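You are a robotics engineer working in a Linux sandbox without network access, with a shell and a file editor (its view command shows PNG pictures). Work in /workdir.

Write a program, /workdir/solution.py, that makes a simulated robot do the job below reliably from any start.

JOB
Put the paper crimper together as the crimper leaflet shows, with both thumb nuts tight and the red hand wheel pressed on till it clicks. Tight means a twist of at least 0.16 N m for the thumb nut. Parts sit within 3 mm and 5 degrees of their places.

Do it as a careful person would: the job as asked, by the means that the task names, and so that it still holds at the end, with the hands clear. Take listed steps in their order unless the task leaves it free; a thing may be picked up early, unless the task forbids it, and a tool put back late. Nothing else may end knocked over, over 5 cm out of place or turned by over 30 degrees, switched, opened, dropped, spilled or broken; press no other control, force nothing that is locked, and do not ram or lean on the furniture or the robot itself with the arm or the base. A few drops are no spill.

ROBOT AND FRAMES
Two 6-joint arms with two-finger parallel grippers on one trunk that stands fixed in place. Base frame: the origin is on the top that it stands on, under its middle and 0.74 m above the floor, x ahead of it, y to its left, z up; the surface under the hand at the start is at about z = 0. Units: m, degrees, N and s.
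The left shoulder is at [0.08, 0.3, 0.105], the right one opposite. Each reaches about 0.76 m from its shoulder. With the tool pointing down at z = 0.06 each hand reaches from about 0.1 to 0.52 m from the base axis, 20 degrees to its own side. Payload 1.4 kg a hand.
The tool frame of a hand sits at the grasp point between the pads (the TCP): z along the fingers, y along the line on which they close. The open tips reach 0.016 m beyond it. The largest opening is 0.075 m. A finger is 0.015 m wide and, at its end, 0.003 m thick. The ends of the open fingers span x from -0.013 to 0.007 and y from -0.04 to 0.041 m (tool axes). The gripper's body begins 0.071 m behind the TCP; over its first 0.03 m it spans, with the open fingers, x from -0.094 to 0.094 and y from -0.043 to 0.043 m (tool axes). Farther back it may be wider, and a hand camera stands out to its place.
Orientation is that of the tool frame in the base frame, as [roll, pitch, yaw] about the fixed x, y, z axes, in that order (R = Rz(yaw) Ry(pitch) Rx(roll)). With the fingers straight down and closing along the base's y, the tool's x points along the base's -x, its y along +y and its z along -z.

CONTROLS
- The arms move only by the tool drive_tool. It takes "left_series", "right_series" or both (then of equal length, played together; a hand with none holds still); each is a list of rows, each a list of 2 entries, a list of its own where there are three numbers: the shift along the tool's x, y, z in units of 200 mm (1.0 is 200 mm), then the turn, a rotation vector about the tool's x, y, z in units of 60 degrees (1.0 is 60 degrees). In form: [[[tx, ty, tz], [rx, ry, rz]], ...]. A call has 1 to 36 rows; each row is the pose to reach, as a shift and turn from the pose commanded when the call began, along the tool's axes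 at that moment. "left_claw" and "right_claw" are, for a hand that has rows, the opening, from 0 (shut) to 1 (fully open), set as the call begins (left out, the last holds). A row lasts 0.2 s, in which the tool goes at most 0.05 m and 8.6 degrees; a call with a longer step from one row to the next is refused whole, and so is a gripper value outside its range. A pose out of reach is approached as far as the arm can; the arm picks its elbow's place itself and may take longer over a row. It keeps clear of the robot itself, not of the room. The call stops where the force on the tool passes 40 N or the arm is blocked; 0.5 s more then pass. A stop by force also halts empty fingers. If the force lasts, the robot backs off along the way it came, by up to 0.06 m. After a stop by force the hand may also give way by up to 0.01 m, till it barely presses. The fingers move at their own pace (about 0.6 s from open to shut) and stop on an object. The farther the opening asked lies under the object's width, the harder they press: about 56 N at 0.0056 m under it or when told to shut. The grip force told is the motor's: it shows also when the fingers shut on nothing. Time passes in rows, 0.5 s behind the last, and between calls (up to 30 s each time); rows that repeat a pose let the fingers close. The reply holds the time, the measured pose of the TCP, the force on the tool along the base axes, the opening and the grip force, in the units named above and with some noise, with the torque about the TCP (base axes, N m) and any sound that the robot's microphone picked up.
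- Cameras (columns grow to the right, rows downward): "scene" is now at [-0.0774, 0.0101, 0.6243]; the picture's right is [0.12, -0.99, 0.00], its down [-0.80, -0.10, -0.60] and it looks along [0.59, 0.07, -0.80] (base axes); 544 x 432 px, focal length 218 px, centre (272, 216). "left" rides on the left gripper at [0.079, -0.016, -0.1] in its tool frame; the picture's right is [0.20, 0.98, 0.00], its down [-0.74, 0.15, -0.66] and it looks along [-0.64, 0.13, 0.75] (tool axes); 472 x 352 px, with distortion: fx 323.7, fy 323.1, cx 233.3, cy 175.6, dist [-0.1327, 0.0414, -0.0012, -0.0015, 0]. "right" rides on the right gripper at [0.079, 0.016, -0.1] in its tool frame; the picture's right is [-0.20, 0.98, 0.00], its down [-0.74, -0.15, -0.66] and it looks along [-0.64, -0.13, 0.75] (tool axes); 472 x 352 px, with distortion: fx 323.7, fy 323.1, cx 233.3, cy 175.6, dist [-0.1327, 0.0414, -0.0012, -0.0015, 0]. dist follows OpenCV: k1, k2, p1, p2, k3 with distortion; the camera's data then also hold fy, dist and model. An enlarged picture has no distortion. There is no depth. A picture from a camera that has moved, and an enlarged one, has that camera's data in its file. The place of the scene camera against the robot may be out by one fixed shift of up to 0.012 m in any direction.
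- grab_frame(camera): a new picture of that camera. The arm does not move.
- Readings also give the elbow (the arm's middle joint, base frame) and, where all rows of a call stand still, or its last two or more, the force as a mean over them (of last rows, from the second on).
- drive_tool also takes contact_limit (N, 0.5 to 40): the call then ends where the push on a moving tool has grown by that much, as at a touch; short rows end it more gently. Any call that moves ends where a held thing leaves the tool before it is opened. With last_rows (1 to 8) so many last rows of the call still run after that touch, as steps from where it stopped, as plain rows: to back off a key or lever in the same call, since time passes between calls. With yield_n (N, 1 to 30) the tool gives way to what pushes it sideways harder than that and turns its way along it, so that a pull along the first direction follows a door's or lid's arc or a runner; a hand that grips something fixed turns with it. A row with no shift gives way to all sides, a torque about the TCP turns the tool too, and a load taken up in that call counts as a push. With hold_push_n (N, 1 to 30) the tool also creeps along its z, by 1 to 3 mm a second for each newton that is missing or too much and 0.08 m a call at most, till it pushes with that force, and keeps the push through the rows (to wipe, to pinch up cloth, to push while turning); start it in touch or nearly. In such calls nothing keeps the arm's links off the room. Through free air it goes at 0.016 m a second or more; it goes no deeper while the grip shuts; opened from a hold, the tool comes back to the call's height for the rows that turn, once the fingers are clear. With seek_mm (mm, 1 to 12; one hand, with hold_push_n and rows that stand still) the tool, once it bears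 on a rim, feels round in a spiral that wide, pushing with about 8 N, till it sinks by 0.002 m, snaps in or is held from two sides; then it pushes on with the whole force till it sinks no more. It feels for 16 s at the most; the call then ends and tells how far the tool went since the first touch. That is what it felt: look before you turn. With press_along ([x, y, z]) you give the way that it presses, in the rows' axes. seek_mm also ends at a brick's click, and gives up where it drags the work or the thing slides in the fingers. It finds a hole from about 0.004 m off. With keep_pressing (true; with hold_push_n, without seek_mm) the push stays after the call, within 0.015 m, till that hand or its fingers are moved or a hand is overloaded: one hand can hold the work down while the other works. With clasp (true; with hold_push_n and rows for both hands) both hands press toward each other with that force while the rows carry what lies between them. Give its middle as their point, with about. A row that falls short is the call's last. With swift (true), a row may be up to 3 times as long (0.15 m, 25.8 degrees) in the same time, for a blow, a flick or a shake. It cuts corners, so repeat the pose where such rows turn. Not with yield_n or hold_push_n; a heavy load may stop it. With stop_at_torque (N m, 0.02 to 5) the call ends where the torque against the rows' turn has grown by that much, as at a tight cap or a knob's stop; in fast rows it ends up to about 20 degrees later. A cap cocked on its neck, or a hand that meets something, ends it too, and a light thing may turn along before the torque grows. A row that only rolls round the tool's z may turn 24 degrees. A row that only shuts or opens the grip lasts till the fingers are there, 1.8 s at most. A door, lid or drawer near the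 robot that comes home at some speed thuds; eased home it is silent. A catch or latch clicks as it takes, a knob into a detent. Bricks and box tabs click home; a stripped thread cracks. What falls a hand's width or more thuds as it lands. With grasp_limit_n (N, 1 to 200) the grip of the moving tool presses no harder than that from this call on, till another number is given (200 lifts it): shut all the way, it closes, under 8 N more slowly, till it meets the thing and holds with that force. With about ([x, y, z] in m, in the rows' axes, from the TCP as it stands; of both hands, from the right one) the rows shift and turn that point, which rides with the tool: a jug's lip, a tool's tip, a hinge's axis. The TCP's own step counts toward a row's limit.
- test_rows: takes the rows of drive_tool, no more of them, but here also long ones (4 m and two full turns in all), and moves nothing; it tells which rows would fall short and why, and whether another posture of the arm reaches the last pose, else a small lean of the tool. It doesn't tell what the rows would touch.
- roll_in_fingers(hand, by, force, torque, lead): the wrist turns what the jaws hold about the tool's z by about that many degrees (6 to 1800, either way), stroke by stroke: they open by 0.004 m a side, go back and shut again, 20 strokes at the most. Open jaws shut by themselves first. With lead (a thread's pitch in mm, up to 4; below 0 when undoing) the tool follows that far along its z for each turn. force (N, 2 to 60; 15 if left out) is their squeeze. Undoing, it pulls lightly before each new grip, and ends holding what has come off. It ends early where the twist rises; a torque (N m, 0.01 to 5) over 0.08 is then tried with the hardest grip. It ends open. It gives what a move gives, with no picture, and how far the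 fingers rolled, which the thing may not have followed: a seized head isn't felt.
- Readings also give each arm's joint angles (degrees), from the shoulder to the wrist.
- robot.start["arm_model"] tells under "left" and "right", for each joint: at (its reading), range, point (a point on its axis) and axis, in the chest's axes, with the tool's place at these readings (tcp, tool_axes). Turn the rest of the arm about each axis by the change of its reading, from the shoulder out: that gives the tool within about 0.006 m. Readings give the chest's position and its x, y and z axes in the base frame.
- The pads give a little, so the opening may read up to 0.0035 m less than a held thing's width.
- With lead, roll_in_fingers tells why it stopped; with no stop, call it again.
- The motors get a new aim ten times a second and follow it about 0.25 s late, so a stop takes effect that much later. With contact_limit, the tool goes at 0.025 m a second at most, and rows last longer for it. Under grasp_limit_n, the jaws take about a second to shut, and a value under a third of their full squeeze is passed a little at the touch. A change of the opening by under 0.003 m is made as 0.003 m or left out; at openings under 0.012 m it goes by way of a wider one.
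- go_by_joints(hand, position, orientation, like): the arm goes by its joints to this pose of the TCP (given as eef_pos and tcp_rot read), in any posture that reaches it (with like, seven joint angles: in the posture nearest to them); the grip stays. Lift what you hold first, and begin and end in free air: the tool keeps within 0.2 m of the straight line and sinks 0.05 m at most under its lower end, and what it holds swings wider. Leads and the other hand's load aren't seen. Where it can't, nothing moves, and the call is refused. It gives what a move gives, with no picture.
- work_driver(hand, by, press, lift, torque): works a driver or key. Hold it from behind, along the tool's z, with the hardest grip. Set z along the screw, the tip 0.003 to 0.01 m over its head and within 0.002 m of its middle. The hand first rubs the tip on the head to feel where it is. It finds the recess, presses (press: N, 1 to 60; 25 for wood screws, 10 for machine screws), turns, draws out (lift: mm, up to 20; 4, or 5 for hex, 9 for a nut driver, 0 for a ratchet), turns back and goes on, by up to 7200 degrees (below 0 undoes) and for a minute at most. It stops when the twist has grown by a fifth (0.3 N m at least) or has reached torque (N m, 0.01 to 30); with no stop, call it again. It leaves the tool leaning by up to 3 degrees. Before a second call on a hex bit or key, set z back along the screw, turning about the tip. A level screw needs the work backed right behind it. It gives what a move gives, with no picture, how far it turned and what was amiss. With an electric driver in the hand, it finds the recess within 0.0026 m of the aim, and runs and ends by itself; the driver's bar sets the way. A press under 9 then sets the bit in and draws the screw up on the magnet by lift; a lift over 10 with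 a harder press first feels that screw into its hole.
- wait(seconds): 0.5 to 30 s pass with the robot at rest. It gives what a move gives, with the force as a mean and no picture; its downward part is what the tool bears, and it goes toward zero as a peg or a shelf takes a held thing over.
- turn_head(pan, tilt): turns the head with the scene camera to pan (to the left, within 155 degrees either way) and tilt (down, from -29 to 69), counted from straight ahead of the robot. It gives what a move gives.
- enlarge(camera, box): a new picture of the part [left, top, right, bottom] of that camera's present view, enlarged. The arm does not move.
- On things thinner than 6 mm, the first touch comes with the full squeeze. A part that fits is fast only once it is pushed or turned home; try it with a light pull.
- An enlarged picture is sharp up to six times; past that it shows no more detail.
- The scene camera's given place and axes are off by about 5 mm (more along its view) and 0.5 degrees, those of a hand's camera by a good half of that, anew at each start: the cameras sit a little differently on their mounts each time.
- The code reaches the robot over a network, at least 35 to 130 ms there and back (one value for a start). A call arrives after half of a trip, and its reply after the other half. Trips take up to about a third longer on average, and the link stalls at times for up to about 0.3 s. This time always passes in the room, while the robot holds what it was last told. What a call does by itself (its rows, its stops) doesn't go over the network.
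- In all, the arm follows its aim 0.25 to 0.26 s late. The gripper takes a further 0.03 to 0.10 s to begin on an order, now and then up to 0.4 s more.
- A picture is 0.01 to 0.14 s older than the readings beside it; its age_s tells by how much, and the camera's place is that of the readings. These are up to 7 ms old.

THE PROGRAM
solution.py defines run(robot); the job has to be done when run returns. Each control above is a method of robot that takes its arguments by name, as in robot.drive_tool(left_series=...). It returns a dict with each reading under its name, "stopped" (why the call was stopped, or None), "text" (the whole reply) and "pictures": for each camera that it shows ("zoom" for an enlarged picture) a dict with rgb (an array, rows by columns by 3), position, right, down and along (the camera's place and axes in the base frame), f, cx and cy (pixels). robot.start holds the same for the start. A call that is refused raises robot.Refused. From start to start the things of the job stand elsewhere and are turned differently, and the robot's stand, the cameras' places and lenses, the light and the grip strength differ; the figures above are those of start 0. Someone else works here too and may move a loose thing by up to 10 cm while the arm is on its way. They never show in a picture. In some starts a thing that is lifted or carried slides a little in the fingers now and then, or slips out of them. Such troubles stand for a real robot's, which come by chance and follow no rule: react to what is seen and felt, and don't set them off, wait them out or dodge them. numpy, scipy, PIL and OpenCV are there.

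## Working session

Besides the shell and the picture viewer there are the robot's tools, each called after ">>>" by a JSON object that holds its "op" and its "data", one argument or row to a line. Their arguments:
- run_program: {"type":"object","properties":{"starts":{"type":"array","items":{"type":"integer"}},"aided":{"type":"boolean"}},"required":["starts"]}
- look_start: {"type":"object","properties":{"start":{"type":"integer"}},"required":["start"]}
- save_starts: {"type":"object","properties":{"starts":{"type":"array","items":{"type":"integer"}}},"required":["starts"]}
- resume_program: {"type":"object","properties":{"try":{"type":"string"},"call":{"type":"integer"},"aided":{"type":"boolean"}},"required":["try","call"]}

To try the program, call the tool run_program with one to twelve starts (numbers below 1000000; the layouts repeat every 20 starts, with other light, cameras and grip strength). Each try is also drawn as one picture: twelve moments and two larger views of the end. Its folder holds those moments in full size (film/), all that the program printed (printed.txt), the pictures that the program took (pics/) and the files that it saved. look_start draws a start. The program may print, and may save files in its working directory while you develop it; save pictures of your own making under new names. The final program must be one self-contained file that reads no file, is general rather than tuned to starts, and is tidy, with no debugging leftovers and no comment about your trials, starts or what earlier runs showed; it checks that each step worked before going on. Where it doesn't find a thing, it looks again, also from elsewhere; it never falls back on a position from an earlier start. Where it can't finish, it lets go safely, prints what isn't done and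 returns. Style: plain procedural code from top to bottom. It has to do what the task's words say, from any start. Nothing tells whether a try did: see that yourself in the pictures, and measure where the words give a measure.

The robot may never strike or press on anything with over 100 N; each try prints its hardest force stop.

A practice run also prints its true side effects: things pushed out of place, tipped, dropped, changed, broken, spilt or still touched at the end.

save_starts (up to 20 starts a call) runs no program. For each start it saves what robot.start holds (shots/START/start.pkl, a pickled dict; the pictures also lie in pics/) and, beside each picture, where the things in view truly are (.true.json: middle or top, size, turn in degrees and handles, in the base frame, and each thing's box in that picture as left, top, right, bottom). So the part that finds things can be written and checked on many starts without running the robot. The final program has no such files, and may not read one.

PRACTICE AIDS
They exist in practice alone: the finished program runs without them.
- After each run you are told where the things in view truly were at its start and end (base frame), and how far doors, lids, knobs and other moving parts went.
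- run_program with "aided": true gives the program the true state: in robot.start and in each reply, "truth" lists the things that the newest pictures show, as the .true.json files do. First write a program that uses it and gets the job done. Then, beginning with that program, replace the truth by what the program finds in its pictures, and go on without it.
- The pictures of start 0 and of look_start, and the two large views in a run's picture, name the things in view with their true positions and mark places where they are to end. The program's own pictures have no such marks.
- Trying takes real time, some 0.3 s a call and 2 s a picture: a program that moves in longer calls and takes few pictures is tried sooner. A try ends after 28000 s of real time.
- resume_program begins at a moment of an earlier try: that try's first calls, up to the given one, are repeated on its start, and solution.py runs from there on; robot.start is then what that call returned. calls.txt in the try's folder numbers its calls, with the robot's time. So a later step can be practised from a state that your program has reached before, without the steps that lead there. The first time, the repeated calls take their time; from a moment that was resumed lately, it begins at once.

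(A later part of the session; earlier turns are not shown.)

```bash
cd /workdir && cat src/70_handle.py src/75_fasten.py src/80_job.py
```

```text
# ---------------------------------------------------------------- taking a part

def calibrate(cell, arm):
    """Learns the arm's errors by looks at the stand from well clear of it."""
    found = 0
    for x, y, z, heading in ((-30, 190, 150, 80), (-110, 100, 140, 35), (20, 180, 110, 100), (-70, 170, 170, 60)):
        goal = pose(np.array([x, y * arm.side, z]) * MM, hand_axes(-heading * arm.side, 22))
        if found < 3 and travel(cell, arm, cell.stand.pose @ goal):
            found += locate_hand(cell, arm)
    return found > 0


def squared(T):
    """A part's pose in the tool once the pads have centred it and turned it flat against them."""
    axis = T[:3, np.abs(T[1, :3]).argmax()]
    return pose(T[:3, 3] * [1, 0, 1], spin(np.cross(axis * np.sign(axis[1]), Y)) @ T[:3, :3])


def play_of(arm, part, size):
    """How far a part may be from its supposed pose; between the pads it can hardly shift across or turn against them."""
    if arm.held is not part:
        return looseness(part, 1.5 * size, 2 * size)
    across = part.frame.pose[1, :3] ** 2
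    return looseness(part, size * (1.5 - 1.1 * across), size * (0.5 + 2.5 * across))


def look(cell, arm, part, points):
    """Fits the hand and the part to pictures from the hand's and the scene camera; tells whether they bear it out."""
    views, others = [photo(cell, arm), photo(cell, arm, points), photo(cell, None, points)], surroundings(cell)
    held = arm.held is part
    nodes, before = (arm.tool, part.frame, cell.stand), (true_pose(arm, arm.q), part.frame.pose, cell.stand.pose)
    for size in (1, 2.5):
        arm.tool.pose, part.frame.pose, cell.stand.pose = before[0], squared(before[1]) if held else before[1], before[2]
        hand, own = (arm.tool, size * spread(2.5, 0.7)), (part.frame, play_of(arm, part, size))
        if size > 1:
            fit(views[:1], cell.fixture + [part.thing] * (not held), others, [hand], rough=True)
            fit(views[::2], [part.thing], others, [own], rough=True)
        free, things = [hand, own, (cell.stand, sliding(0.3, 0.2))], cell.fixture + [part.thing]
        cover = fit(views, things, others, free, rounds=(14, 9, 5, 3), coarse=views[::2])
        (share, count), (fixed_share, fixed_count) = (support(views[:2], group, others) for group in ([part.thing], cell.fixture))
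        if share > 0.65 and count > 30 and (fixed_share > 0.5 or fixed_count < 80):
            learn_pose(arm, cover)
            if not held:
                part.frame.pose = true_pose(arm, arm.q) @ inverse(arm.tool.pose) @ part.frame.pose
            arm.tool.pose = true_pose(arm, arm.q)
            return True
    for node, T in zip(nodes, before):
        node.pose = T
    return False


def look_at(cell, arm, part):
    return look(cell, arm, part, around(world(part.frame)[:3, 3], part.radius + 0.012))


def sight(cell, arm, part):
    """Looks at a lying part from close by; where it isn't as supposed, searches the hand's view for it."""
    if not look_at(cell, arm, part):
        locate_hand(cell, arm)
        part.known = search(cell, part, photo(cell, arm), arm) and look_at(cell, arm, part)
    if part.known and part.form is WHEEL:
        face_by_bore(photo(cell, arm), part, surroundings(cell))
    return part.known


def is_near(part, T, shift, tilt):
    """Whether the part lies within so many mm and degrees of the pose; a turn about its own axis doesn't count."""
    miss = own_gap(T, world(part.frame))
    return np.linalg.norm(miss[:3]) < shift * MM and np.linalg.norm(miss[3:] * (1 - part.round_about)) < tilt * DEG


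def holds(arm):
    return arm.held is not None and -5 * MM < arm.opening - arm.width < 3 * MM


def close_on(cell, way):
    """Shuts the fingers; the part then rides on the tool."""
    arm, part = way.arm, way.part
    drive(cell, arm, [arm.command] * 3, grasp_limit_n=200, **claw(arm, 0))
    arm.held, arm.width, arm.touching = part, way.grip.width, True
    part.frame.pose, part.frame.parent = squared(inverse(arm.tool.pose) @ part.frame.pose @ way.take.twin), arm.tool


def release(arm):
    if arm.held:
        arm.held.frame.pose, arm.held.frame.parent, arm.held = world(arm.held.frame), None, None


def let_go(cell, arm, opening):
    release(arm)
    set_opening(cell, arm, opening)


def withdraw(cell, arm, by):
    slide(cell, arm, shifted(arm.tool.pose, by))
    arm.touching = False


def take(cell, way):
    """Comes down on the part, looking at each stage, grips and lifts it; tells whether the hand holds it."""
    arm, part, hold = way.arm, way.part, way.take.twin @ way.grip.pose
    if not travel(cell, arm, shifted(way.start @ hold, HOVER * Z), **claw(arm, way.take.opening)):
        return False
    for rise in (0.35 * HOVER, 0, None):
        if not (sight(cell, arm, part) and is_near(part, way.start, 9, 8)):
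            return False
        if rise is not None and slide(cell, arm, shifted(part.frame.pose @ hold, rise * Z))["stopped"]:
            return False
    settle(cell, arm, np.eye(4), part.frame.pose @ hold, spread((1.5, 1.5, 1.2), 2.5), 3)
    close_on(cell, way)
    if not holds(arm):
        let_go(cell, arm, way.take.opening)
        part.known = False
    withdraw(cell, arm, HOVER * Z)
    return holds(arm)


def lay_down(cell, arm, T, opening):
    """Sets the held part down softly at this pose; tells whether it stayed in the hand till then."""
    part = arm.held
    if not travel(cell, arm, shifted(T, HOVER * Z) @ inverse(part.frame.pose)):
        return False
    for rise in (12 * MM, 4 * MM, -2.5 * MM):
        if arm.opening < 3 * MM:
            return False
        look_at(cell, arm, part)
        arm.touching = rise < 0
        slide(cell, arm, shifted(T, rise * Z) @ inverse(part.frame.pose), 0.004)
    let_go(cell, arm, opening)
    withdraw(cell, arm, HOVER * Z)
    sight(cell, arm, part)
    return True


def put_back(cell, way):
    """Frees the hand: the part goes back to where it lay on the table, or else to a free spot."""
    arm, part = way.arm, way.part
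    things = obstacles(cell, part)
    for route in [lift_route(way.start)] * int(way.start[2, 3] < 0.04) + stages_of(cell, part, 1)[0]:
        put = cleared(arm, part, way.grip, route, things)
        if put and (lay_down(cell, arm, route.poses[0] @ put.twin, put.opening) or arm.opening < 3 * MM):
            return


# ---------------------------------------------------------------- fitting a part

def key_of(step):
    return pose(step.key @ step.twin[:3, :3])


def miss_of(cell, step, part, height=0.0):
    return own_gap(world(part.frame) @ key_of(step), seat_of(cell, step, height) @ key_of(step))


def height_of(cell, step, part):
    return (seat_of(cell, step) - world(part.frame))[:3, 3] @ cell.stand.pose[:3, :3] @ step.way


def is_seated(cell, step, part):
    """Whether the part, as last seen, is well within 3 mm and 5 degrees of its seat."""
    return any(is_near(part, seat_of(cell, step) @ S, 2.6, 4) for S in part.twins)


def look_at_fit(cell, arm, step):
    mouth = (seat_of(cell, step, step.entry) @ key_of(step))[:3, 3]
    return look(cell, arm, arm.held, np.vstack([carry(world(arm.held.frame), arm.held.form.corners), around(mouth, 0.025)]))


def align(cell, arm, step, height):
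    """Looks and nudges till the held part is in line with its seat, at this height before it."""
    part, arm.touching = arm.held, height < step.entry
    for _ in range(3 if arm.touching else 8):
        if not (holds(arm) and look_at_fit(cell, arm, step)):
            return False
        miss = miss_of(cell, step, part, height)
        if (np.abs(miss) < step.tolerance).all():
            break
        if np.linalg.norm(miss[:3]) > 6 * MM:
            slide(cell, arm, seat_of(cell, step, height + 1.5 * MM) @ inverse(part.frame.pose))
        settle(cell, arm, part.frame.pose @ key_of(step), seat_of(cell, step, height) @ key_of(step), 0.75 * step.tolerance,
               2 if arm.touching else 6)
    return True


def push(cell, arm, step):
    """Leads the aligned part toward its seat in short moves, and stops where it makes no headway."""
    part, left, arm.touching = arm.held, np.inf, True
    first = np.r_[(GAP + 3 * MM) * step.way @ step.twin[:3, :3], 0, 0, 0]
    nudge(cell, arm, part.frame.pose @ key_of(step), first, step.tolerance * np.r_[1, 1, 1, 3, 3, 3])
    while holds(arm):
        before, left = left, height_of(cell, step, part)
        if before - left < 2 * MM or left < step.stop - 0.5 * MM:
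            break
        slide(cell, arm, seat_of(cell, step, max(left - 0.01, step.stop - 2.5 * MM)) @ inverse(part.frame.pose), 0.004)


def back_off(cell, arm, step, by):
    slide(cell, arm, shifted(arm.tool.pose, -by * cell.stand.pose[:3, :3] @ step.way))


def insert(cell, arm, step):
    """Slides the held part in as far as its stop; where it catches, backs off a little, aligns it anew and pushes again."""
    part, height = arm.held, step.entry + GAP
    if not travel(cell, arm, seat_of(cell, step, height + 0.012) @ inverse(part.frame.pose)):
        return False
    for _ in range(6):
        if not align(cell, arm, step, height):
            return False
        push(cell, arm, step)
        if not holds(arm):
            return False
        look_at_fit(cell, arm, step)
        if height_of(cell, step, part) < step.stop + min(2 * MM, 0.6 * (step.entry - step.stop)):
            return True
        height = min(height_of(cell, step, part), step.entry) + GAP
        back_off(cell, arm, step, GAP)
    return False


# ---------------------------------------------------------------- screwing a nut down

THREAD = 1.0 * MM


def on_nut(cell, step, hold, height, by):
    """The tool's pose on the nut at this height before its seat, turned by so many degrees about the stud."""
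    return seat_of(cell, step, height) @ pose(axes=turn(Z, by)) @ hold


def stroke_ends(cell, arm, step, hold, opening):
    """How far the hand can turn about the stud each way."""
    things, ends = obstacles(cell, step.part), []
    for way in (1, -1):
        free = 0
        for by in way * np.arange(5, 91, 5):
            T = on_nut(cell, step, hold, 0, by)
            slack = min(leeway(arm.chain, readings_for(arm, shifted(T, rise * Z))) for rise in (0, step.stop))
            if slack < 6 or hand_clearance(arm, T, opening, things) < MM:
                break
            free = by
        ends.append(free)
    return ends


def turn_of(cell, arm, step, hold):
    return own_gap(seat_of(cell, step), arm.tool.pose @ inverse(hold))[5] / DEG


def twist(cell, arm, step, hold, height, to, pace, **options):
    """Turns the hand about the stud, pace degrees a row; returns how far it went clockwise and whether it was stopped."""
    start = turn_of(cell, arm, step, hold)
    turns = np.linspace(start, to, int(abs(to - start) / pace) + 2)[1:]
    path = [readings_for(arm, on_nut(cell, step, hold, height, by)) for by in turns]
    reply = follow(cell, arm, [within_limits(arm, q) for q in path if q is not None], **options)
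    return start - turn_of(cell, arm, step, hold), reply["stopped"]


def is_tight(cell, arm, step, hold, height):
    """Winds the wrist's spring up by 3 degrees at a time; it bears with over 0.3 N m once the nut yields under 1 of them."""
    for _ in range(12):
        went, stopped = twist(cell, arm, step, hold, height, turn_of(cell, arm, step, hold) - 3, 1.5)
        if went > 2.3 or stopped:
            return False
        if went < 1:
            return True
    return False


def screw(cell, way, step):
    """Turns the nut down its stud stroke by stroke till it is tight on the plate; tells whether it is."""
    arm, nut, hold, opening = way.arm, way.part, way.grip.pose, way.put.opening
    top, bottom = stroke_ends(cell, arm, step, hold, opening)
    height, unseen, tight = height_of(cell, step, nut), 0, False
    for _ in range(int(3600 / max(top - bottom, 60))):
        sink = 2 * MM if height > step.stop - 0.5 * MM else 0.3 * MM
        arm.touching = True
        went, stopped = twist(cell, arm, step, hold, height - sink, bottom + 6, 6, pause=6, stop_at_torque=0.25,
                              grasp_limit_n=35, **claw(arm, 0))
        if arm.opening < way.grip.width - 6 * MM:
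            return False
        height, unseen = max(height - THREAD * went / 360, 0), unseen + went
        tight = bool(stopped) and is_tight(cell, arm, step, hold, height)
        release(arm)
        arm.touching = False
        twist(cell, arm, step, hold, height, turn_of(cell, arm, step, hold) if tight else top, 8, pause=3, **claw(arm, opening))
        if tight or unseen > 500:
            nut.frame.pose = seat_of(cell, step, height)
            if look_at(cell, arm, nut):
                height, unseen = height_of(cell, step, nut), 0
            if tight and height < 1.5 * MM:
                return True
    return False


# ---------------------------------------------------------------- pressing the wheel on

def brace(cell, arm):
    """Sets the fingertips against the outside of the left post; tells whether they got there."""
    goal = cell.stand.pose @ pose(np.array([0, 62, 58]) * MM, hand_axes(-90, 55)) @ pose(np.array([5.8, 0, -16]) * MM)
    if not travel(cell, arm, shifted(goal, 0.022 * cell.stand.pose[:3, 1]), **claw(arm, 24 * MM)):
        return False
    locate_hand(cell, arm)
    arm.touching = True
    return not slide(cell, arm, goal)["stopped"]


def press(cell, arm, clicks):
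    """Presses the wheel on ever harder, with the other hand against the stand, till one more click is heard."""
    along, other = cell.stand.pose[:3, 1], other_arm(cell, arm)
    braced = brace(cell, other)
    for force in (14, 20, 26, 31, 35) if braced else (14, 18):
        if braced:
            lean(cell, other, -max(8, force - 13) * along)
        if lean(cell, arm, force * along)["stopped"] or cell.clicks > clicks:
            break
    for one, force in ((arm, 10), (other, 0), (arm, 0)):
        lean(cell, one, force * along)
    withdraw(cell, other, 0.025 * along)
    park(cell, other)
    return cell.clicks > clicks


# ---------------------------------------------------------------- the job

def get_ready(cell):
    """Finds the board, from other head angles if need be, and learns the arms' errors; tells whether that worked."""
    found = find_board(cell, cell.robot.start["pictures"]["scene"])
    for arm in cell.arms:
        mounted = learn_mount(cell, arm)
        park(cell, arm)
        if not mounted:
            learn_mount(cell, arm)
    for pan, tilt in ((0, 54), (-15, 50), (15, 50)):
        if not found:
            call(cell, "turn_head", pan=pan, tilt=tilt)
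            picture = call(cell, "grab_frame", camera="scene")["pictures"]["scene"]
            cell.eye.pose, cell.stand.pose, cell.stand.parent = camera_pose(picture), np.eye(4), cell.board
            found = find_board(cell, picture)
    if found:
        survey(cell, cell.parts)
        for arm in cell.arms:
            calibrate(cell, arm)
            park(cell, arm)
        hunt(cell, cell.parts)
    return found


def hunt(cell, parts):
    """Searches the board and the table round it with the hands' cameras till these parts are known."""
    for x, y, z, heading in ((110, 130, 120, 90), (-110, 150, 120, 90), (30, 300, 130, 90), (0, 200, 150, 0)):
        for arm in cell.arms:
            missing = [part for part in parts if not part.known]
            goal = pose(np.array([x, y * arm.side, z]) * MM, hand_axes(-heading * arm.side, 5))
            if missing and travel(cell, arm, cell.board.pose @ goal, **claw(arm, FULL_OPENING)):
                locate_hand(cell, arm)
                view = photo(cell, arm)
                for part in missing:
                    search(cell, part, view, arm)
                park(cell, arm)


def next_move(cell, step):
    """Looks for the step's part, ever more thoroughly, and plans the next move with it; None if there is none."""
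    parts = [step.part] if step.part else [part for part in cell.parts if part.name == step.name and not part.placed]
    for effort in range(3):
        if effort or not any(part.known for part in parts):
            for arm in cell.arms:
                park(cell, arm)
        survey(cell, parts)
        if effort == 2:
            hunt(cell, parts)
        way = choose(cell, step, [part for part in parts if part.known])
        if way:
            return way
    return None


def check_seat(cell, arm, step):
    """Draws the open hand back and looks whether the part stays in its seat."""
    part = step.part
    part.frame.pose = seat_of(cell, step) if height_of(cell, step, part) < 4 * MM else part.frame.pose
    for by in (step.entry + 0.012 if step.name.endswith("roller") else 0.028, 0.015):
        back_off(cell, arm, step, by)
        arm.touching = False
        if look_at(cell, arm, part):
            return is_seated(cell, step, part)
    part.known = False
    return False


def fit_part(cell, way, step):
    """Puts the held part in and fastens it; tells whether it ends in its seat."""
    arm, part, clicks = way.arm, way.part, cell.clicks
    step.part, step.twin = part, way.put.twin
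    done = insert(cell, arm, step)
    if done and part.form is NUT:
        done = screw(cell, way, step)
    elif done and part.form is WHEEL:
        done = press(cell, arm, clicks)
    if arm.held and not done:
        if arm.touching:
            back_off(cell, arm, step, max(step.entry + 0.015 - height_of(cell, step, part), GAP))
        arm.touching, step.part = False, None
        return False
    let_go(cell, arm, way.put.opening)
    return check_seat(cell, arm, step) and done


def carry_out(cell, step):
    """Does one step of the leaflet, beginning anew where a part is missed, lost or won't go in."""
    for _ in range(12):
        way = next_move(cell, step)
        if way is None:
            return False
        arm, part = way.arm, way.part
        park(cell, other_arm(cell, arm))
        if take(cell, way):
            if not way.direct:
                lay_down(cell, arm, way.goal @ way.put.twin, way.put.opening)
            elif fit_part(cell, way, step):
                part.frame.pose, part.frame.parent = inverse(cell.stand.pose) @ part.frame.pose, cell.stand
                part.placed = True
                return True
        if holds(arm):
            put_back(cell, way)
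        if arm.held:
            let_go(cell, arm, way.take.opening)
            arm.touching = part.known = False
    return False


def run(robot):
    cell, steps = make_cell(robot), make_steps()
    try:
        if get_ready(cell):
            while steps and carry_out(cell, steps[0]):
                steps.pop(0)
    except robot.Refused as refusal:
        print("A move was refused:", refusal)
    for arm in cell.arms:
        if arm.held:
            let_go(cell, arm, arm.opening + 0.012)
        park(cell, arm)
    print("Not done: " + ", ".join(step.label for step in steps) + "." if steps else "The crimper is put together.")
```

```bash
cd /workdir && cat exp/dbg.py; cat mk.sh; cat tools/s.sh tools/sub.py; ls exp tools runs
```

```text
import pickle, time
np.set_printoptions(precision=2,suppress=True,linewidth=170)
U=np.r_[[1000]*3,[57.3]*3]
def draw(view,things,others=(),s=1.25):
    im=cv2.resize(np.ascontiguousarray(view.rgb[:,:,::-1]).astype(np.uint8),None,fx=s,fy=s,interpolation=cv2.INTER_CUBIC)
    for th in things:
        l=outline(view,th,others)
        for (u,v),r in zip(l.uv*s,l.rim): im[int(v),int(u)]=(0,0,255) if r else (255,0,0);im[int(v),int(u)-1]=(0,255,255)
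    return im
PICS=[];NP=[0];LAST=[None]
def log(*a):
    print(*a)
def fm(v,n=1): return '['+' '.join(f'%.{n}f'%x for x in v)+']'
_call=call;NC=[0]
def call(cell,control,**k):
    r=_call(cell,control,**k);NC[0]+=1;LAST[0]=r
    if control=='enlarge':
        p=dict(r['pictures']['zoom']);p['rgb']=cv2.imencode('.jpg',p['rgb'],[1,96,cv2.IMWRITE_JPEG_SAMPLING_FACTOR,cv2.IMWRITE_JPEG_SAMPLING_FACTOR_444])[1];PICS.append(p);del PICS[:-6]
    if r.get('stopped') or r.get('sound') or 'microphone' in r.get('text','') or 'heard' in r.get('text',''): log('   !',NC[0],control,r.get('stopped'),[l for l in r['text'].split('\n') if 'micro' in l or 'heard' in l or 'sound' in l])
    return r
_photo=photo;VIEWS=[]
def photo(*a):
    v=_photo(*a);VIEWS.append(v);del VIEWS[:-3];return v
import io
FORMS={id(v):k for k,v in list(globals().items()) if isinstance(v,Record)}
FORMS.update({id(f):'%s[%d]'%(n,i) for n in('FINGERS','KNUCKLES') for i,f in enumerate(globals()[n])});FORMS.update({id(f):'PALMS[%d]'%k for k,f in PALMS.items()})
def dumps(cell,x):
    class P(pickle.Pickler):
        def persistent_id(s,o): return 'None' if o is cell.robot or (isinstance(o,Record) and hasattr(o,'chroma')) else FORMS.get(id(o))
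    f=io.BytesIO();P(f).dump(x);return f.getvalue()
def loads(b):
    class P(pickle.Unpickler):
        def persistent_load(s,n): return eval(n)
    return P(io.BytesIO(b)).load()
_look=look
def look(cell,arm,part,points,*a):
    T0=true_pose(arm,arm.q);P0=part.frame.pose;t=time.time()
    st=dumps(cell,(cell,arm,part,points,a));del PICS[:]
    ok=_look(cell,arm,part,points,*a);NP[0]+=1;pickle.dump((st,PICS),open('L%03d.pkl'%NP[0],'wb'));o=surroundings(cell)
    sp=[support([v],[part.thing],o) for v in VIEWS];ss=support(VIEWS[:2],cell.fixture,o)
    W=inverse(cell.stand.pose)@world(part.frame)
    log(' L%d c%d'%(NP[0],NC[0]),part.name[:5],'ok' if ok else 'FAIL','sup',' '.join('%.2f/%d'%x for x in sp+[ss]),'dT',fm(gap(T0,arm.tool.pose)*U),'dP',fm(own_gap(P0,part.frame.pose)*U),'at',fm(gap(np.eye(4),W)*U))
    ims=[draw(v,cell.fixture+[part.thing],o,1.25) for v in VIEWS];h=min(i.shape[0] for i in ims)
    cv2.imwrite('L%03d.jpg'%NP[0],np.hstack([i[(i.shape[0]-h)//2:][:h] for i in ims]))
    return ok
_nudge=nudge
def nudge(cell,arm,key,miss,tol,**k):
    q=arm.q;T=true_pose(arm,q)@key;_nudge(cell,arm,key,miss,tol,**k)
    log('   n',fm(miss*U),'got',fm(own_gap(T,true_pose(arm,arm.q)@key)*U),'dq',fm((arm.q-q)/DEG))
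_slide=slide
def slide(cell,arm,T,*a,**k):
    T0=true_pose(arm,arm.q);r=_slide(cell,arm,T,*a,**k)
    log('   s',fm(gap(T0,T)[:3]*1e3),'short',fm(gap(arm.tool.pose,T)*U),'F',fm(r[arm.name+'_ft_force'],0),'w %.1f'%(arm.opening*1e3));return r
def keep(cell,name,*extra):
    open(name+'.pkl','wb').write(dumps(cell,(cell,NC[0],NP[0],extra)));log('== kept',name,'at call',NC[0])
def restore(robot,path):
    cell,NC[0],NP[0],extra=loads(open(path,'rb').read());cell.robot=robot
    for p,n in zip(cell.parts,make_parts()): p.grips,p.rests=n.grips,n.rests
    return cell,extra
import sys
def trace(name,show=lambda *a,**k:''):
    f=globals()[name]
    def g(*a,**k):
        t=time.process_time();r=f(*a,**k)
        log('>',name,'c%d'%NC[0],show(r,*a,**k),'cpu%.0f'%(time.process_time()-t));return r
    globals()[name]=g
hp=lambda T:'%.0f/%.0f'%(np.arctan2(-T[0,1],T[1,1])/DEG,np.arctan2(-T[2,0],-T[2,2])/DEG)
rel=lambda cell,T:fm(gap(np.eye(4),inverse(cell.stand.pose)@T)*U,0)
def wayfm(w,cell,step,*a):
    if not w: return step.label+' NONE'
    return '%s %s %s c%.1f w%.0f %s>%s op %.0f %.0f from %s'%(step.label,'direct' if w.direct else 'stage'+rel(cell,w.goal),w.arm.name,w.cost,w.grip.width*1e3,hp(w.start@w.take.twin@w.grip.pose),hp(w.goal@w.put.twin@w.grip.pose),(w.take.opening-w.grip.width)*1e3,(w.put.opening-w.grip.width)*1e3,rel(cell,w.start))
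if 'carry_out' in globals():
    for n in('find_board','learn_mount','locate_hand','calibrate','take','lay_down','put_back','insert','screw','press','brace','check_seat','is_tight','stroke_ends','hunt'): trace(n,lambda r,*a,**k:r)
    trace('choose',wayfm)
    trace('search',lambda r,cell,part,*a:'%s %s %s'%(part.name,part.known,rel(cell,part.frame.pose)))
    trace('twist',lambda r,cell,arm,step,hold,h,to,*a,**k:'h%.1f to %.0f went %.1f %s M%s F%s w%.1f'%(h*1e3,to,r[0],'STOP' if r[1] else '',fm(LAST[0][arm.name+'_wrist_torque'],2),fm(LAST[0][arm.name+'_ft_force'],0),arm.opening*1e3))
    _travel=travel
    def travel(cell,arm,goal,**k):
        r=_travel(cell,arm,goal,**k)
        if not r: log('> travel FAILED',arm.name,rel(cell,goal))
        return r
    _carry_out=carry_out
    def carry_out(cell,step):
        keep(cell,'s%d'%[s.label for s in make_steps()].index(step.label));t=time.time();r=_carry_out(cell,step)
        log('>>>',step.label,r,'c%d'%NC[0],'real %.0f'%(time.time()-t));return r
    _print=print;LOG=[None]
    def log(*a):
        if LOG[0] is None: LOG[0]=open('log.txt','w',buffering=1)
        _print(*a,file=LOG[0])
        if a[0]=='>>>' and not a[2]: _print(*a)
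#!/bin/bash
cd /workdir; if [ -z "$1" ]; then cat src/*.py > solution.py; else cat src/*.py exp/dbg.py exp/$1.py > solution.py; fi; python3 -m py_compile solution.py && python3 -m pyflakes solution.py 2>/dev/null | head
#!/bin/bash
# summary of runs: tools/s.sh 026
for d in /workdir/runs/$1*; do echo "## $(basename $d): $(grep '^>>>' $d/log.txt | awk '{printf "%s ", ($(NF-3)=="True"?"":"FAIL") $(NF-2)}')"; grep -E 'False|FAIL|NONE|stage|^   !|hunt' $d/log.txt | grep -vE 'torque grew|^> hunt c[0-9]+ None cpu0' | cut -c1-${2:-150} | head -${3:-12}; done
def sub(p,a,b,n=1):
    s=open('/workdir/src/'+p).read();assert a in s,(p,a);open('/workdir/src/'+p,'w').write(s.replace(a,b) if n==0 else s.replace(a,b,n))
def func(p,name,new):
    import re
    s=open('/workdir/src/'+p).read();m=re.search(r'^def %s\(.*?(?=^\S|\Z)'%name,s,re.S|re.M);assert m,name
    old=m.group(0);tail=old[len(old.rstrip('\n')):]
    open('/workdir/src/'+p,'w').write(s.replace(old,(new.strip('\n')+tail) if new.strip() else ''))
exp:
base.py
dbg.py
e0.py
e1.py
e10.py
e11.py
e12.py
e13.py
e14.py
e15.py
e16.py
e2.py
e3.py
e4.py
e5.py
e6.py
e7.py
e8.py
e9.py

runs:
002_start0
003_start1
003_start10
003_start13
003_start14
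003_start15
003_start16
003_start18
003_start2
003_start4
003_start6
003_start7
003_start9
004_start8
005_start8
006_start11
006_start12
006_start23
006_start5
007_start3
007_start8
008_start3
008_start9
009_start1
009_start10
009_start12
009_start13
009_start15
009_start18
009_start4
010_start1
010_start10
010_start12
010_start13
010_start14
010_start15
010_start16
010_start18
010_start4
010_start6
011_start18
012_start16
012_start18
013_start12
013_start16
013_start18
014_start18
015_start18
016_start18
017_start18
018_start18
019_start18
020_start18
021_start18
022_start18
023_start18
024_start18
025_start0
025_start12
026_start0
026_start1
026_start12
026_start4
027_start0
028_start0
029_start0
030_start0

tools:
cal0.py
cal1.py
cal2.py
cal3.py
cal4.py
dev.py
find_test.py
k1.py
k2.py
k3.py
k4.py
kin.py
lay.py
mont.py
plan_test.py
s.sh
st.py
sub.py
z.py
```

```bash
cd /workdir && cat tools/dev.py tools/plan_test.py tools/find_test.py tools/z.py; cat exp/e16.py
```

```text
import sys,pickle,glob,time
for _f in sorted(glob.glob('/workdir/src/[1-8]*.py')): exec(compile(open(_f).read(),_f,'exec'))
np.set_printoptions(precision=2,suppress=True,linewidth=170)
U=np.r_[[1000]*3,[57.3]*3]
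def toolpose(rd,h): return pose(rd[h+'_eef_pos'],Rotation.from_euler('xyz',rd[h+'_tcp_rot'],degrees=True).as_matrix())
def draw(view,things,others=(),s=1.25):
    im=cv2.resize(np.ascontiguousarray(view.rgb[:,:,::-1]).astype(np.uint8),None,fx=s,fy=s,interpolation=cv2.INTER_CUBIC)
    for th in things:
        l=outline(view,th,others)
        for (u,v),r in zip(l.uv*s,l.rim): im[int(v),int(u)]=(0,0,255) if r else (255,0,0);im[int(v),int(u)-1]=(0,255,255)
    return im
def tile(ims,cols,out='/workdir/view/a.png'):
    h=max(i.shape[0] for i in ims);w=max(i.shape[1] for i in ims);r=(len(ims)+cols-1)//cols
    M=np.zeros((h*r,w*cols,3),np.uint8)
    for k,i in enumerate(ims): M[k//cols*h:k//cols*h+i.shape[0],k%cols*w:k%cols*w+i.shape[1]]=i
    cv2.imwrite(out,M)
import json
class Mosaic:
    """fake robot: enlarge from a 6x mosaic"""
    def __init__(s,n):
        s.cell,M,s.full=pickle.load(open(f'/workdir/runs/010_start{n}/mosaic.pkl','rb'))
        f=s.full;s.big=cv2.resize(f['rgb'],None,fx=6,fy=6,interpolation=cv2.INTER_CUBIC);s.n=0
        for b,p in M:
            k=6*f['f']/p['f'];A=np.array([[k,0,6*f['cx']-k*p['cx']+.5*k-.5],[0,k,6*f['cy']-k*p['cy']+.5*k-.5]])
            w=cv2.warpAffine(p['rgb'],A,s.big.shape[1::-1],flags=cv2.INTER_CUBIC);m=cv2.erode(cv2.warpAffine(np.ones(p['rgb'].shape[:2],np.uint8),A,s.big.shape[1::-1]),np.ones((7,7)))>0
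            s.big[m]=w[m]
        c=s.cell;c.robot=s;c.clicks=0;c.parts=make_parts();c.board=frame(c.stand.pose);c.fixture=[(form,c.stand) for form in (STAND,MAT,STUDS,RAILS,PEGS)]
        for a in c.arms: a.touching=False
        pass;c.room=[(form,c.stand) for form in (RISERS,BOARD,TABLE,LEAFLET)]+c.room[-1:]
        s.truth=json.load(open(glob.glob(f'/workdir/shots/{n}/pics/*scene.true.json')[0]))['things']
    def enlarge(s,camera,box):
        s.n+=1;p=dict(s.full);k=544/(box[2]-box[0]);c=s.big[6*box[1]:6*box[3],6*box[0]:6*box[2]]
        p['rgb']=cv2.resize(c,None,fx=k/6,fy=k/6,interpolation=cv2.INTER_AREA if k<6 else cv2.INTER_CUBIC);p['f']*=k;p['cx']=(p['cx']-box[0])*k;p['cy']=(p['cy']-box[1])*k
        return {'pictures':{'zoom':p}}
import io
def loads(b):
    class P(pickle.Unpickler):
        def persistent_load(s,n): return eval(n)
    return P(io.BytesIO(b)).load()
def fm(v,n=1): return '['+' '.join(f'%.{n}f'%x for x in v)+']'
VIEWS=[];_photo=photo
def photo(*a):
    v=_photo(*a);VIEWS.append(v);del VIEWS[:-3];return v
class Replay:
    def __init__(s,pics): s.pics=list(pics)
    def enlarge(s,**k):
        p=dict(s.pics.pop(0));p['rgb']=cv2.imdecode(p['rgb'],1);return {'pictures':{'zoom':p}}
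def relook(d,k):
    st,pics=pickle.load(open(f'/workdir/runs/{d}/L{k:03d}.pkl','rb'));cell,arm,part,points,a=loads(st);cell.robot=Replay(pics)
    T0=true_pose(arm,arm.q);P0=part.frame.pose;ok=look(cell,arm,part,points,*a);o=surroundings(cell)
    sp=[support([v],[part.thing],o) for v in VIEWS]+[support(VIEWS[:2],cell.fixture,o)];W=inverse(cell.stand.pose)@world(part.frame)
    print(d[-7:],k,part.name[:5],'ok' if ok else 'FAIL',' '.join('%.2f/%d'%x for x in sp),'dT',fm(gap(T0,arm.tool.pose)*U),'dP',fm(own_gap(P0,part.frame.pose)*U),'at',fm(gap(np.eye(4),W)*U))
    return cell,arm,part
import sys;sys.path.insert(0,'/workdir/tools')
from dev import *
cell0,_,_,_=loads(open('/workdir/runs/013_start18/s0.pkl','rb').read())
def test(n):
    m=Mosaic(n);cell=m.cell;cell.room.insert(0,(CHOCKS,cell.stand));cell.stand.parent=None
    for a in cell.arms: a.errors[6:9]=np.r_[cell.stand.pose[:2,3],0]-np.r_[[t for t in m.truth if t['name']=='crimper stand'][0]['centre'][:2],0]
    survey(cell,cell.parts);o=''
    for step in make_steps()[:4]:
        parts=[p for p in cell.parts if p.name==step.name and p.known and not p.placed]
        for k in range(4):
            t=time.time();way=choose(cell,step,parts)
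            if not way: o+='\n  %d %s NONE %d'%(n,step.label,len(parts));break
            A=world(way.part.frame)@way.take.twin@way.grip.pose;B=way.goal@way.put.twin@way.grip.pose
            hp=lambda T:'%.0f/%.0f'%(np.arctan2(-T[0,1],T[1,1])/DEG,np.arctan2(-T[2,0],-T[2,2])/DEG)
            o+='\n  %d %-12s %s c%.1f w%.0f %s>%s op %.0f %.0f t%.0f'%(n,step.label[:12],way.arm.name[0],way.cost,way.grip.width*1e3,hp(A),hp(B),(way.take.opening-way.grip.width)*1e3,(way.put.opening-way.grip.width)*1e3,time.time()-t)
            way.part.frame.pose=way.goal
            if way.direct: way.part.placed=True;break
            o+=' stage '+fm(carry(inverse(cell.stand.pose),way.goal[:3,3])*1e3,0)
    return o
if __name__=='__main__':
    from multiprocessing import Pool
    print(''.join(Pool(2).map(test,[int(a) for a in sys.argv[1:]])))
import sys;sys.path.insert(0,'/workdir/tools')
from dev import *
def test(n):
    m=Mosaic(n);cell=m.cell;cell.room.insert(0,(CHOCKS,cell.stand));cell.stand.parent=None;t=time.time()
    survey(cell,cell.parts);s=[t for t in m.truth if t['name']=='crimper stand'][0]['centre'];o='%d t%.0f'%(n,time.time()-t)
    for p in cell.parts:
        if not p.known: o+=' | %s MISSING'%p.name;continue
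        W=inverse(cell.stand.pose)@p.frame.pose;c=carry(W,(p.form.corners.min(0)+p.form.corners.max(0))/2)
        t=min([t for t in m.truth if t['name']==p.name],key=lambda t:np.linalg.norm(np.array(t['centre'])-[s[0],s[1],0]-c))
        o+=' | %s %s t%.0f/%d'%(p.name[-3:],fm((c-np.array(t['centre'])+[s[0],s[1],0])*1e3,0),angle(W[:3,2],Z),t['tilt']) 
    return o+'\n'
if __name__=='__main__':
    from multiprocessing import Pool
    print(''.join(Pool(2).map(test,[1,4,6,10,12,13,14,15,16,18])))
import sys;sys.path.insert(0,'/workdir/tools')
from dev import *
ims=[]
for a in sys.argv[1:]:
    d,k,js=a.split(':');cell,arm,part=relook(d,int(k))
    for j in js:
        v=Record(**vars(VIEWS[int(j)]));v.rgb=255*(v.rgb/255)**.7
        im=draw(v,cell.fixture+[part.thing],surroundings(cell),1.41);ims.append(im[(im.shape[0]-492)//2:][:492,(im.shape[1]-660)//2:][:,:660])
tile(ims,2)
def run(robot):
    cell=make_cell(robot);rng=np.random.default_rng(1);out=[];t=time.time()
    arm=cell.arms[1]
    while len(out)<260:
        T=pose((rng.uniform(.06,.3),rng.uniform(-.25,.2),rng.uniform(.02,.16)),hand_axes(rng.uniform(-180,180),rng.uniform(-50,65)))
        q=joints_for(arm.chain,T)
        if leeway(arm.chain,q)<4: continue
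        mid=q.copy();mid[1]-=25*DEG
        path=[arm.q+(mid-arm.q)*s for s in (.25,.5,.75,1)]+[q]
        steps=[own_gap(arm.command,forward(arm.chain,p)[0]) for p in path]
        try: r=robot.test_rows(right_series=[[list(s[:3]/.2),list(s[3:]/DEG/60)] for s in steps])
        except robot.Refused as e: print('ref',e);out.append(None);continue
        if len(out)<2: print({k:v for k,v in r.items() if k!='pictures'})
        out.append((T,q,r['text']))
    pickle.dump((out,arm.chain,arm.camera.pose),open('tr.pkl','wb'));print(time.time()-t)
```

```bash
cd /workdir && for d in 027 028 029; do echo "## $d"; cat runs/${d}_start0/log.txt 2>/dev/null | cut -c1-170 | head -70; done; cat exp/e15.py
```

```text
## 027
## 028
> choose c439 right thumb nut direct right c3.0 w26 75/20>45/20 op 16 16 from [86 15 17 0 -0 -0] cpu1
> stroke_ends c441 [np.int64(85), np.int64(-90)] cpu0
> twist c442 h0.0 to 60 went -141.1  M[-0.05 -0.03 -0.08] F[-1 1 -1] w41.7 cpu0
 L64 c445 thumb ok sup 0.92/108 0.94/108 0.89/25 0.84/283 dT [-0.3 -0.0 0.9 0.1 -0.0 0.1] dP [-0.0 1.0 -0.6 0.2 -0.1 0.0] at [-17.3 -54.3 116.4 0.2 -0.1 45.2]
> twist c446 h0.0 to 60 went -0.3  M[-0.01 0.00 0.04] F[0 -1 -1] w41.7 cpu0
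## 029
> choose c439 right thumb nut direct right c3.0 w26 75/20>45/20 op 16 16 from [86 15 17 0 -0 -0] cpu1
> stroke_ends c440 [np.int64(85), np.int64(-90)] cpu0
> twist c441 h0.0 to 60 went -141.0  M[-0.05 0.02 -0.02] F[1 0 -0] w41.7 cpu0
 L64 c444 thumb ok sup 0.94/108 0.92/108 0.85/26 0.84/280 dT [0.2 -0.2 0.7 0.1 -0.1 -0.0] dP [-0.1 0.8 -0.5 0.2 -0.2 0.0] at [-17.2 -54.5 116.5 0.3 -0.1 45.2]
> twist c445 h0.0 to 60 went -0.4  M[-0.04 -0.02 -0.03] F[1 1 -0] w41.7 cpu0
      truth {'centre': [0.288, -0.105, 0.117], 'yaw': 146.0, 'tilt': 0} grip None
grip 35 33.2 0.0241
> twist c449 h0.0 to 57 went 1.5  M[0.12 0.00 0.21] F[0 -1 -0] w24.1 cpu0
      truth {'centre': [0.288, -0.105, 0.117], 'yaw': 146.0, 'tilt': 0} grip None
> twist c451 h0.0 to 55 went 1.3  M[-0.10 -0.02 0.31] F[2 0 1] w24.1 cpu0
      truth {'centre': [0.288, -0.105, 0.117], 'yaw': 145.0, 'tilt': 0} grip None
> twist c453 h0.0 to 52 went 2.7  M[0.04 -0.02 0.35] F[1 -1 2] w24.1 cpu0
      truth {'centre': [0.288, -0.105, 0.117], 'yaw': 145.0, 'tilt': 0} grip None
> twist c455 h0.0 to 44 went 7.8  M[-0.05 0.18 0.35] F[3 1 2] w24.4 cpu0
      truth {'centre': [0.288, -0.105, 0.117], 'yaw': 144.0, 'tilt': 0} grip None
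> twist c457 h0.0 to 37 went 8.1  M[-0.12 0.36 0.27] F[2 -1 0] w24.8 cpu0
      truth {'centre': [0.288, -0.105, 0.117], 'yaw': 144.0, 'tilt': 0} grip None
> twist c459 h0.0 to 48 went -9.2  M[-0.01 0.25 -0.18] F[-1 -1 0] w24.4 cpu0
      truth {'centre': [0.288, -0.105, 0.117], 'yaw': 144.0, 'tilt': 0} grip None
> twist c461 h0.0 to 58 went -8.4  M[-0.05 0.08 -0.25] F[-1 1 0] w24.0 cpu0
      truth {'centre': [0.288, -0.105, 0.117], 'yaw': 145.0, 'tilt': 0} grip None
> twist c463 h0.0 to 76 went -18.5  M[-0.19 0.01 -0.30] F[-3 1 -1] w24.1 cpu0
      truth {'centre': [0.288, -0.105, 0.117], 'yaw': 157.0, 'tilt': 0} grip None
> twist c466 h0.0 to -40 went 114.8  M[0.08 0.01 0.03] F[-0 -0 -0] w42.1 cpu0
grip 35 34.0 0.0248
> twist c468 h0.0 to 0 went -38.9  M[0.17 0.10 -0.06] F[1 1 1] w24.1 cpu0
      truth {'centre': [0.288, -0.105, 0.117], 'yaw': -180.0, 'tilt': 0} grip None
> twist c470 h0.0 to 59 went -59.9  M[0.09 -0.12 0.01] F[0 0 -0] w24.1 cpu0
      truth {'centre': [0.288, -0.105, 0.117], 'yaw': -120.0, 'tilt': 0} grip None
> twist c472 h0.0 to 29 went 29.8  M[0.06 0.00 0.04] F[-0 -1 -0] w24.1 cpu0
      truth {'centre': [0.288, -0.105, 0.117], 'yaw': -150.0, 'tilt': 0} grip None
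> twist c474 h0.0 to 10 went 19.7  M[0.15 0.00 0.09] F[0 -0 0] w24.1 cpu0
      truth {'centre': [0.288, -0.105, 0.117], 'yaw': -169.0, 'tilt': 0} grip None
> twist c476 h0.0 to -10 went 18.7  M[-0.02 0.07 0.20] F[-1 -1 0] w24.1 cpu0
      truth {'centre': [0.288, -0.105, 0.117], 'yaw': 172.0, 'tilt': 0} grip None
> twist c478 h0.0 to -19 went 8.7  M[0.33 0.11 0.29] F[0 -4 -0] w24.1 cpu0
      truth {'centre': [0.288, -0.105, 0.117], 'yaw': 164.0, 'tilt': 0} grip None
> twist c480 h0.0 to -28 went 8.1  M[0.29 0.02 0.40] F[1 -2 -0] w24.1 cpu0
      truth {'centre': [0.288, -0.105, 0.117], 'yaw': 156.0, 'tilt': 0} grip None
> twist c482 h0.0 to -36 went 7.5  M[-0.27 0.07 0.43] F[2 -0 -0] w24.1 cpu0
      truth {'centre': [0.288, -0.105, 0.117], 'yaw': 150.0, 'tilt': 0} grip None
> twist c484 h0.0 to -43 went 7.0  M[0.29 0.13 0.52] F[1 -2 -0] w24.4 cpu0
      truth {'centre': [0.288, -0.105, 0.117], 'yaw': 145.0, 'tilt': 0} grip None
> twist c486 h0.0 to -50 went 8.2  M[0.11 -0.04 0.30] F[-0 -3 0] w24.8 cpu0
      truth {'centre': [0.287, -0.105, 0.117], 'yaw': 144.0, 'tilt': 0} grip None
      truth {'centre': [0.287, -0.105, 0.117], 'yaw': 144.0, 'tilt': 0} grip None
def tr(r):
    o=''
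    for t in r.get('truth',{}).get('things',[]) if isinstance(r.get('truth'),dict) else r.get('truth',[]):
        if t['name'] in('hand wheel','crimper stand'): o+=' %s %s %.0f'%(t['name'][-5:],fm(np.array(t['centre'])*1e3,0),t['yaw'])
    return o
_lean=lean
def lean(cell,a,F):
    T=a.reading;r=_lean(cell,a,F)
    print(a.name[0],fm(F,0),'F',fm(r[a.name+'_ft_force'],0),'dx',fm(gap(T,a.reading)*U),tr(r),[l for l in r['text'].split('\n') if l[:5] not in('left_','right','chest','time_','head ')])
    return r
def run(robot):
    cell,(part,old)=restore(robot,'/workdir/runs/021_start18/w0.pkl');left,arm=cell.arms
    step=make_steps()[7];step.twin=old.twin;part.frame.pose=part.frame.pose@pose(3*MM*Y,turn(X,9))
    print(insert(cell,arm,step),tr(LAST[0]));keep(cell,'w4',part,step)
    print(press(cell,Record(arm=arm)));look_at_fit(cell,arm,step)
```

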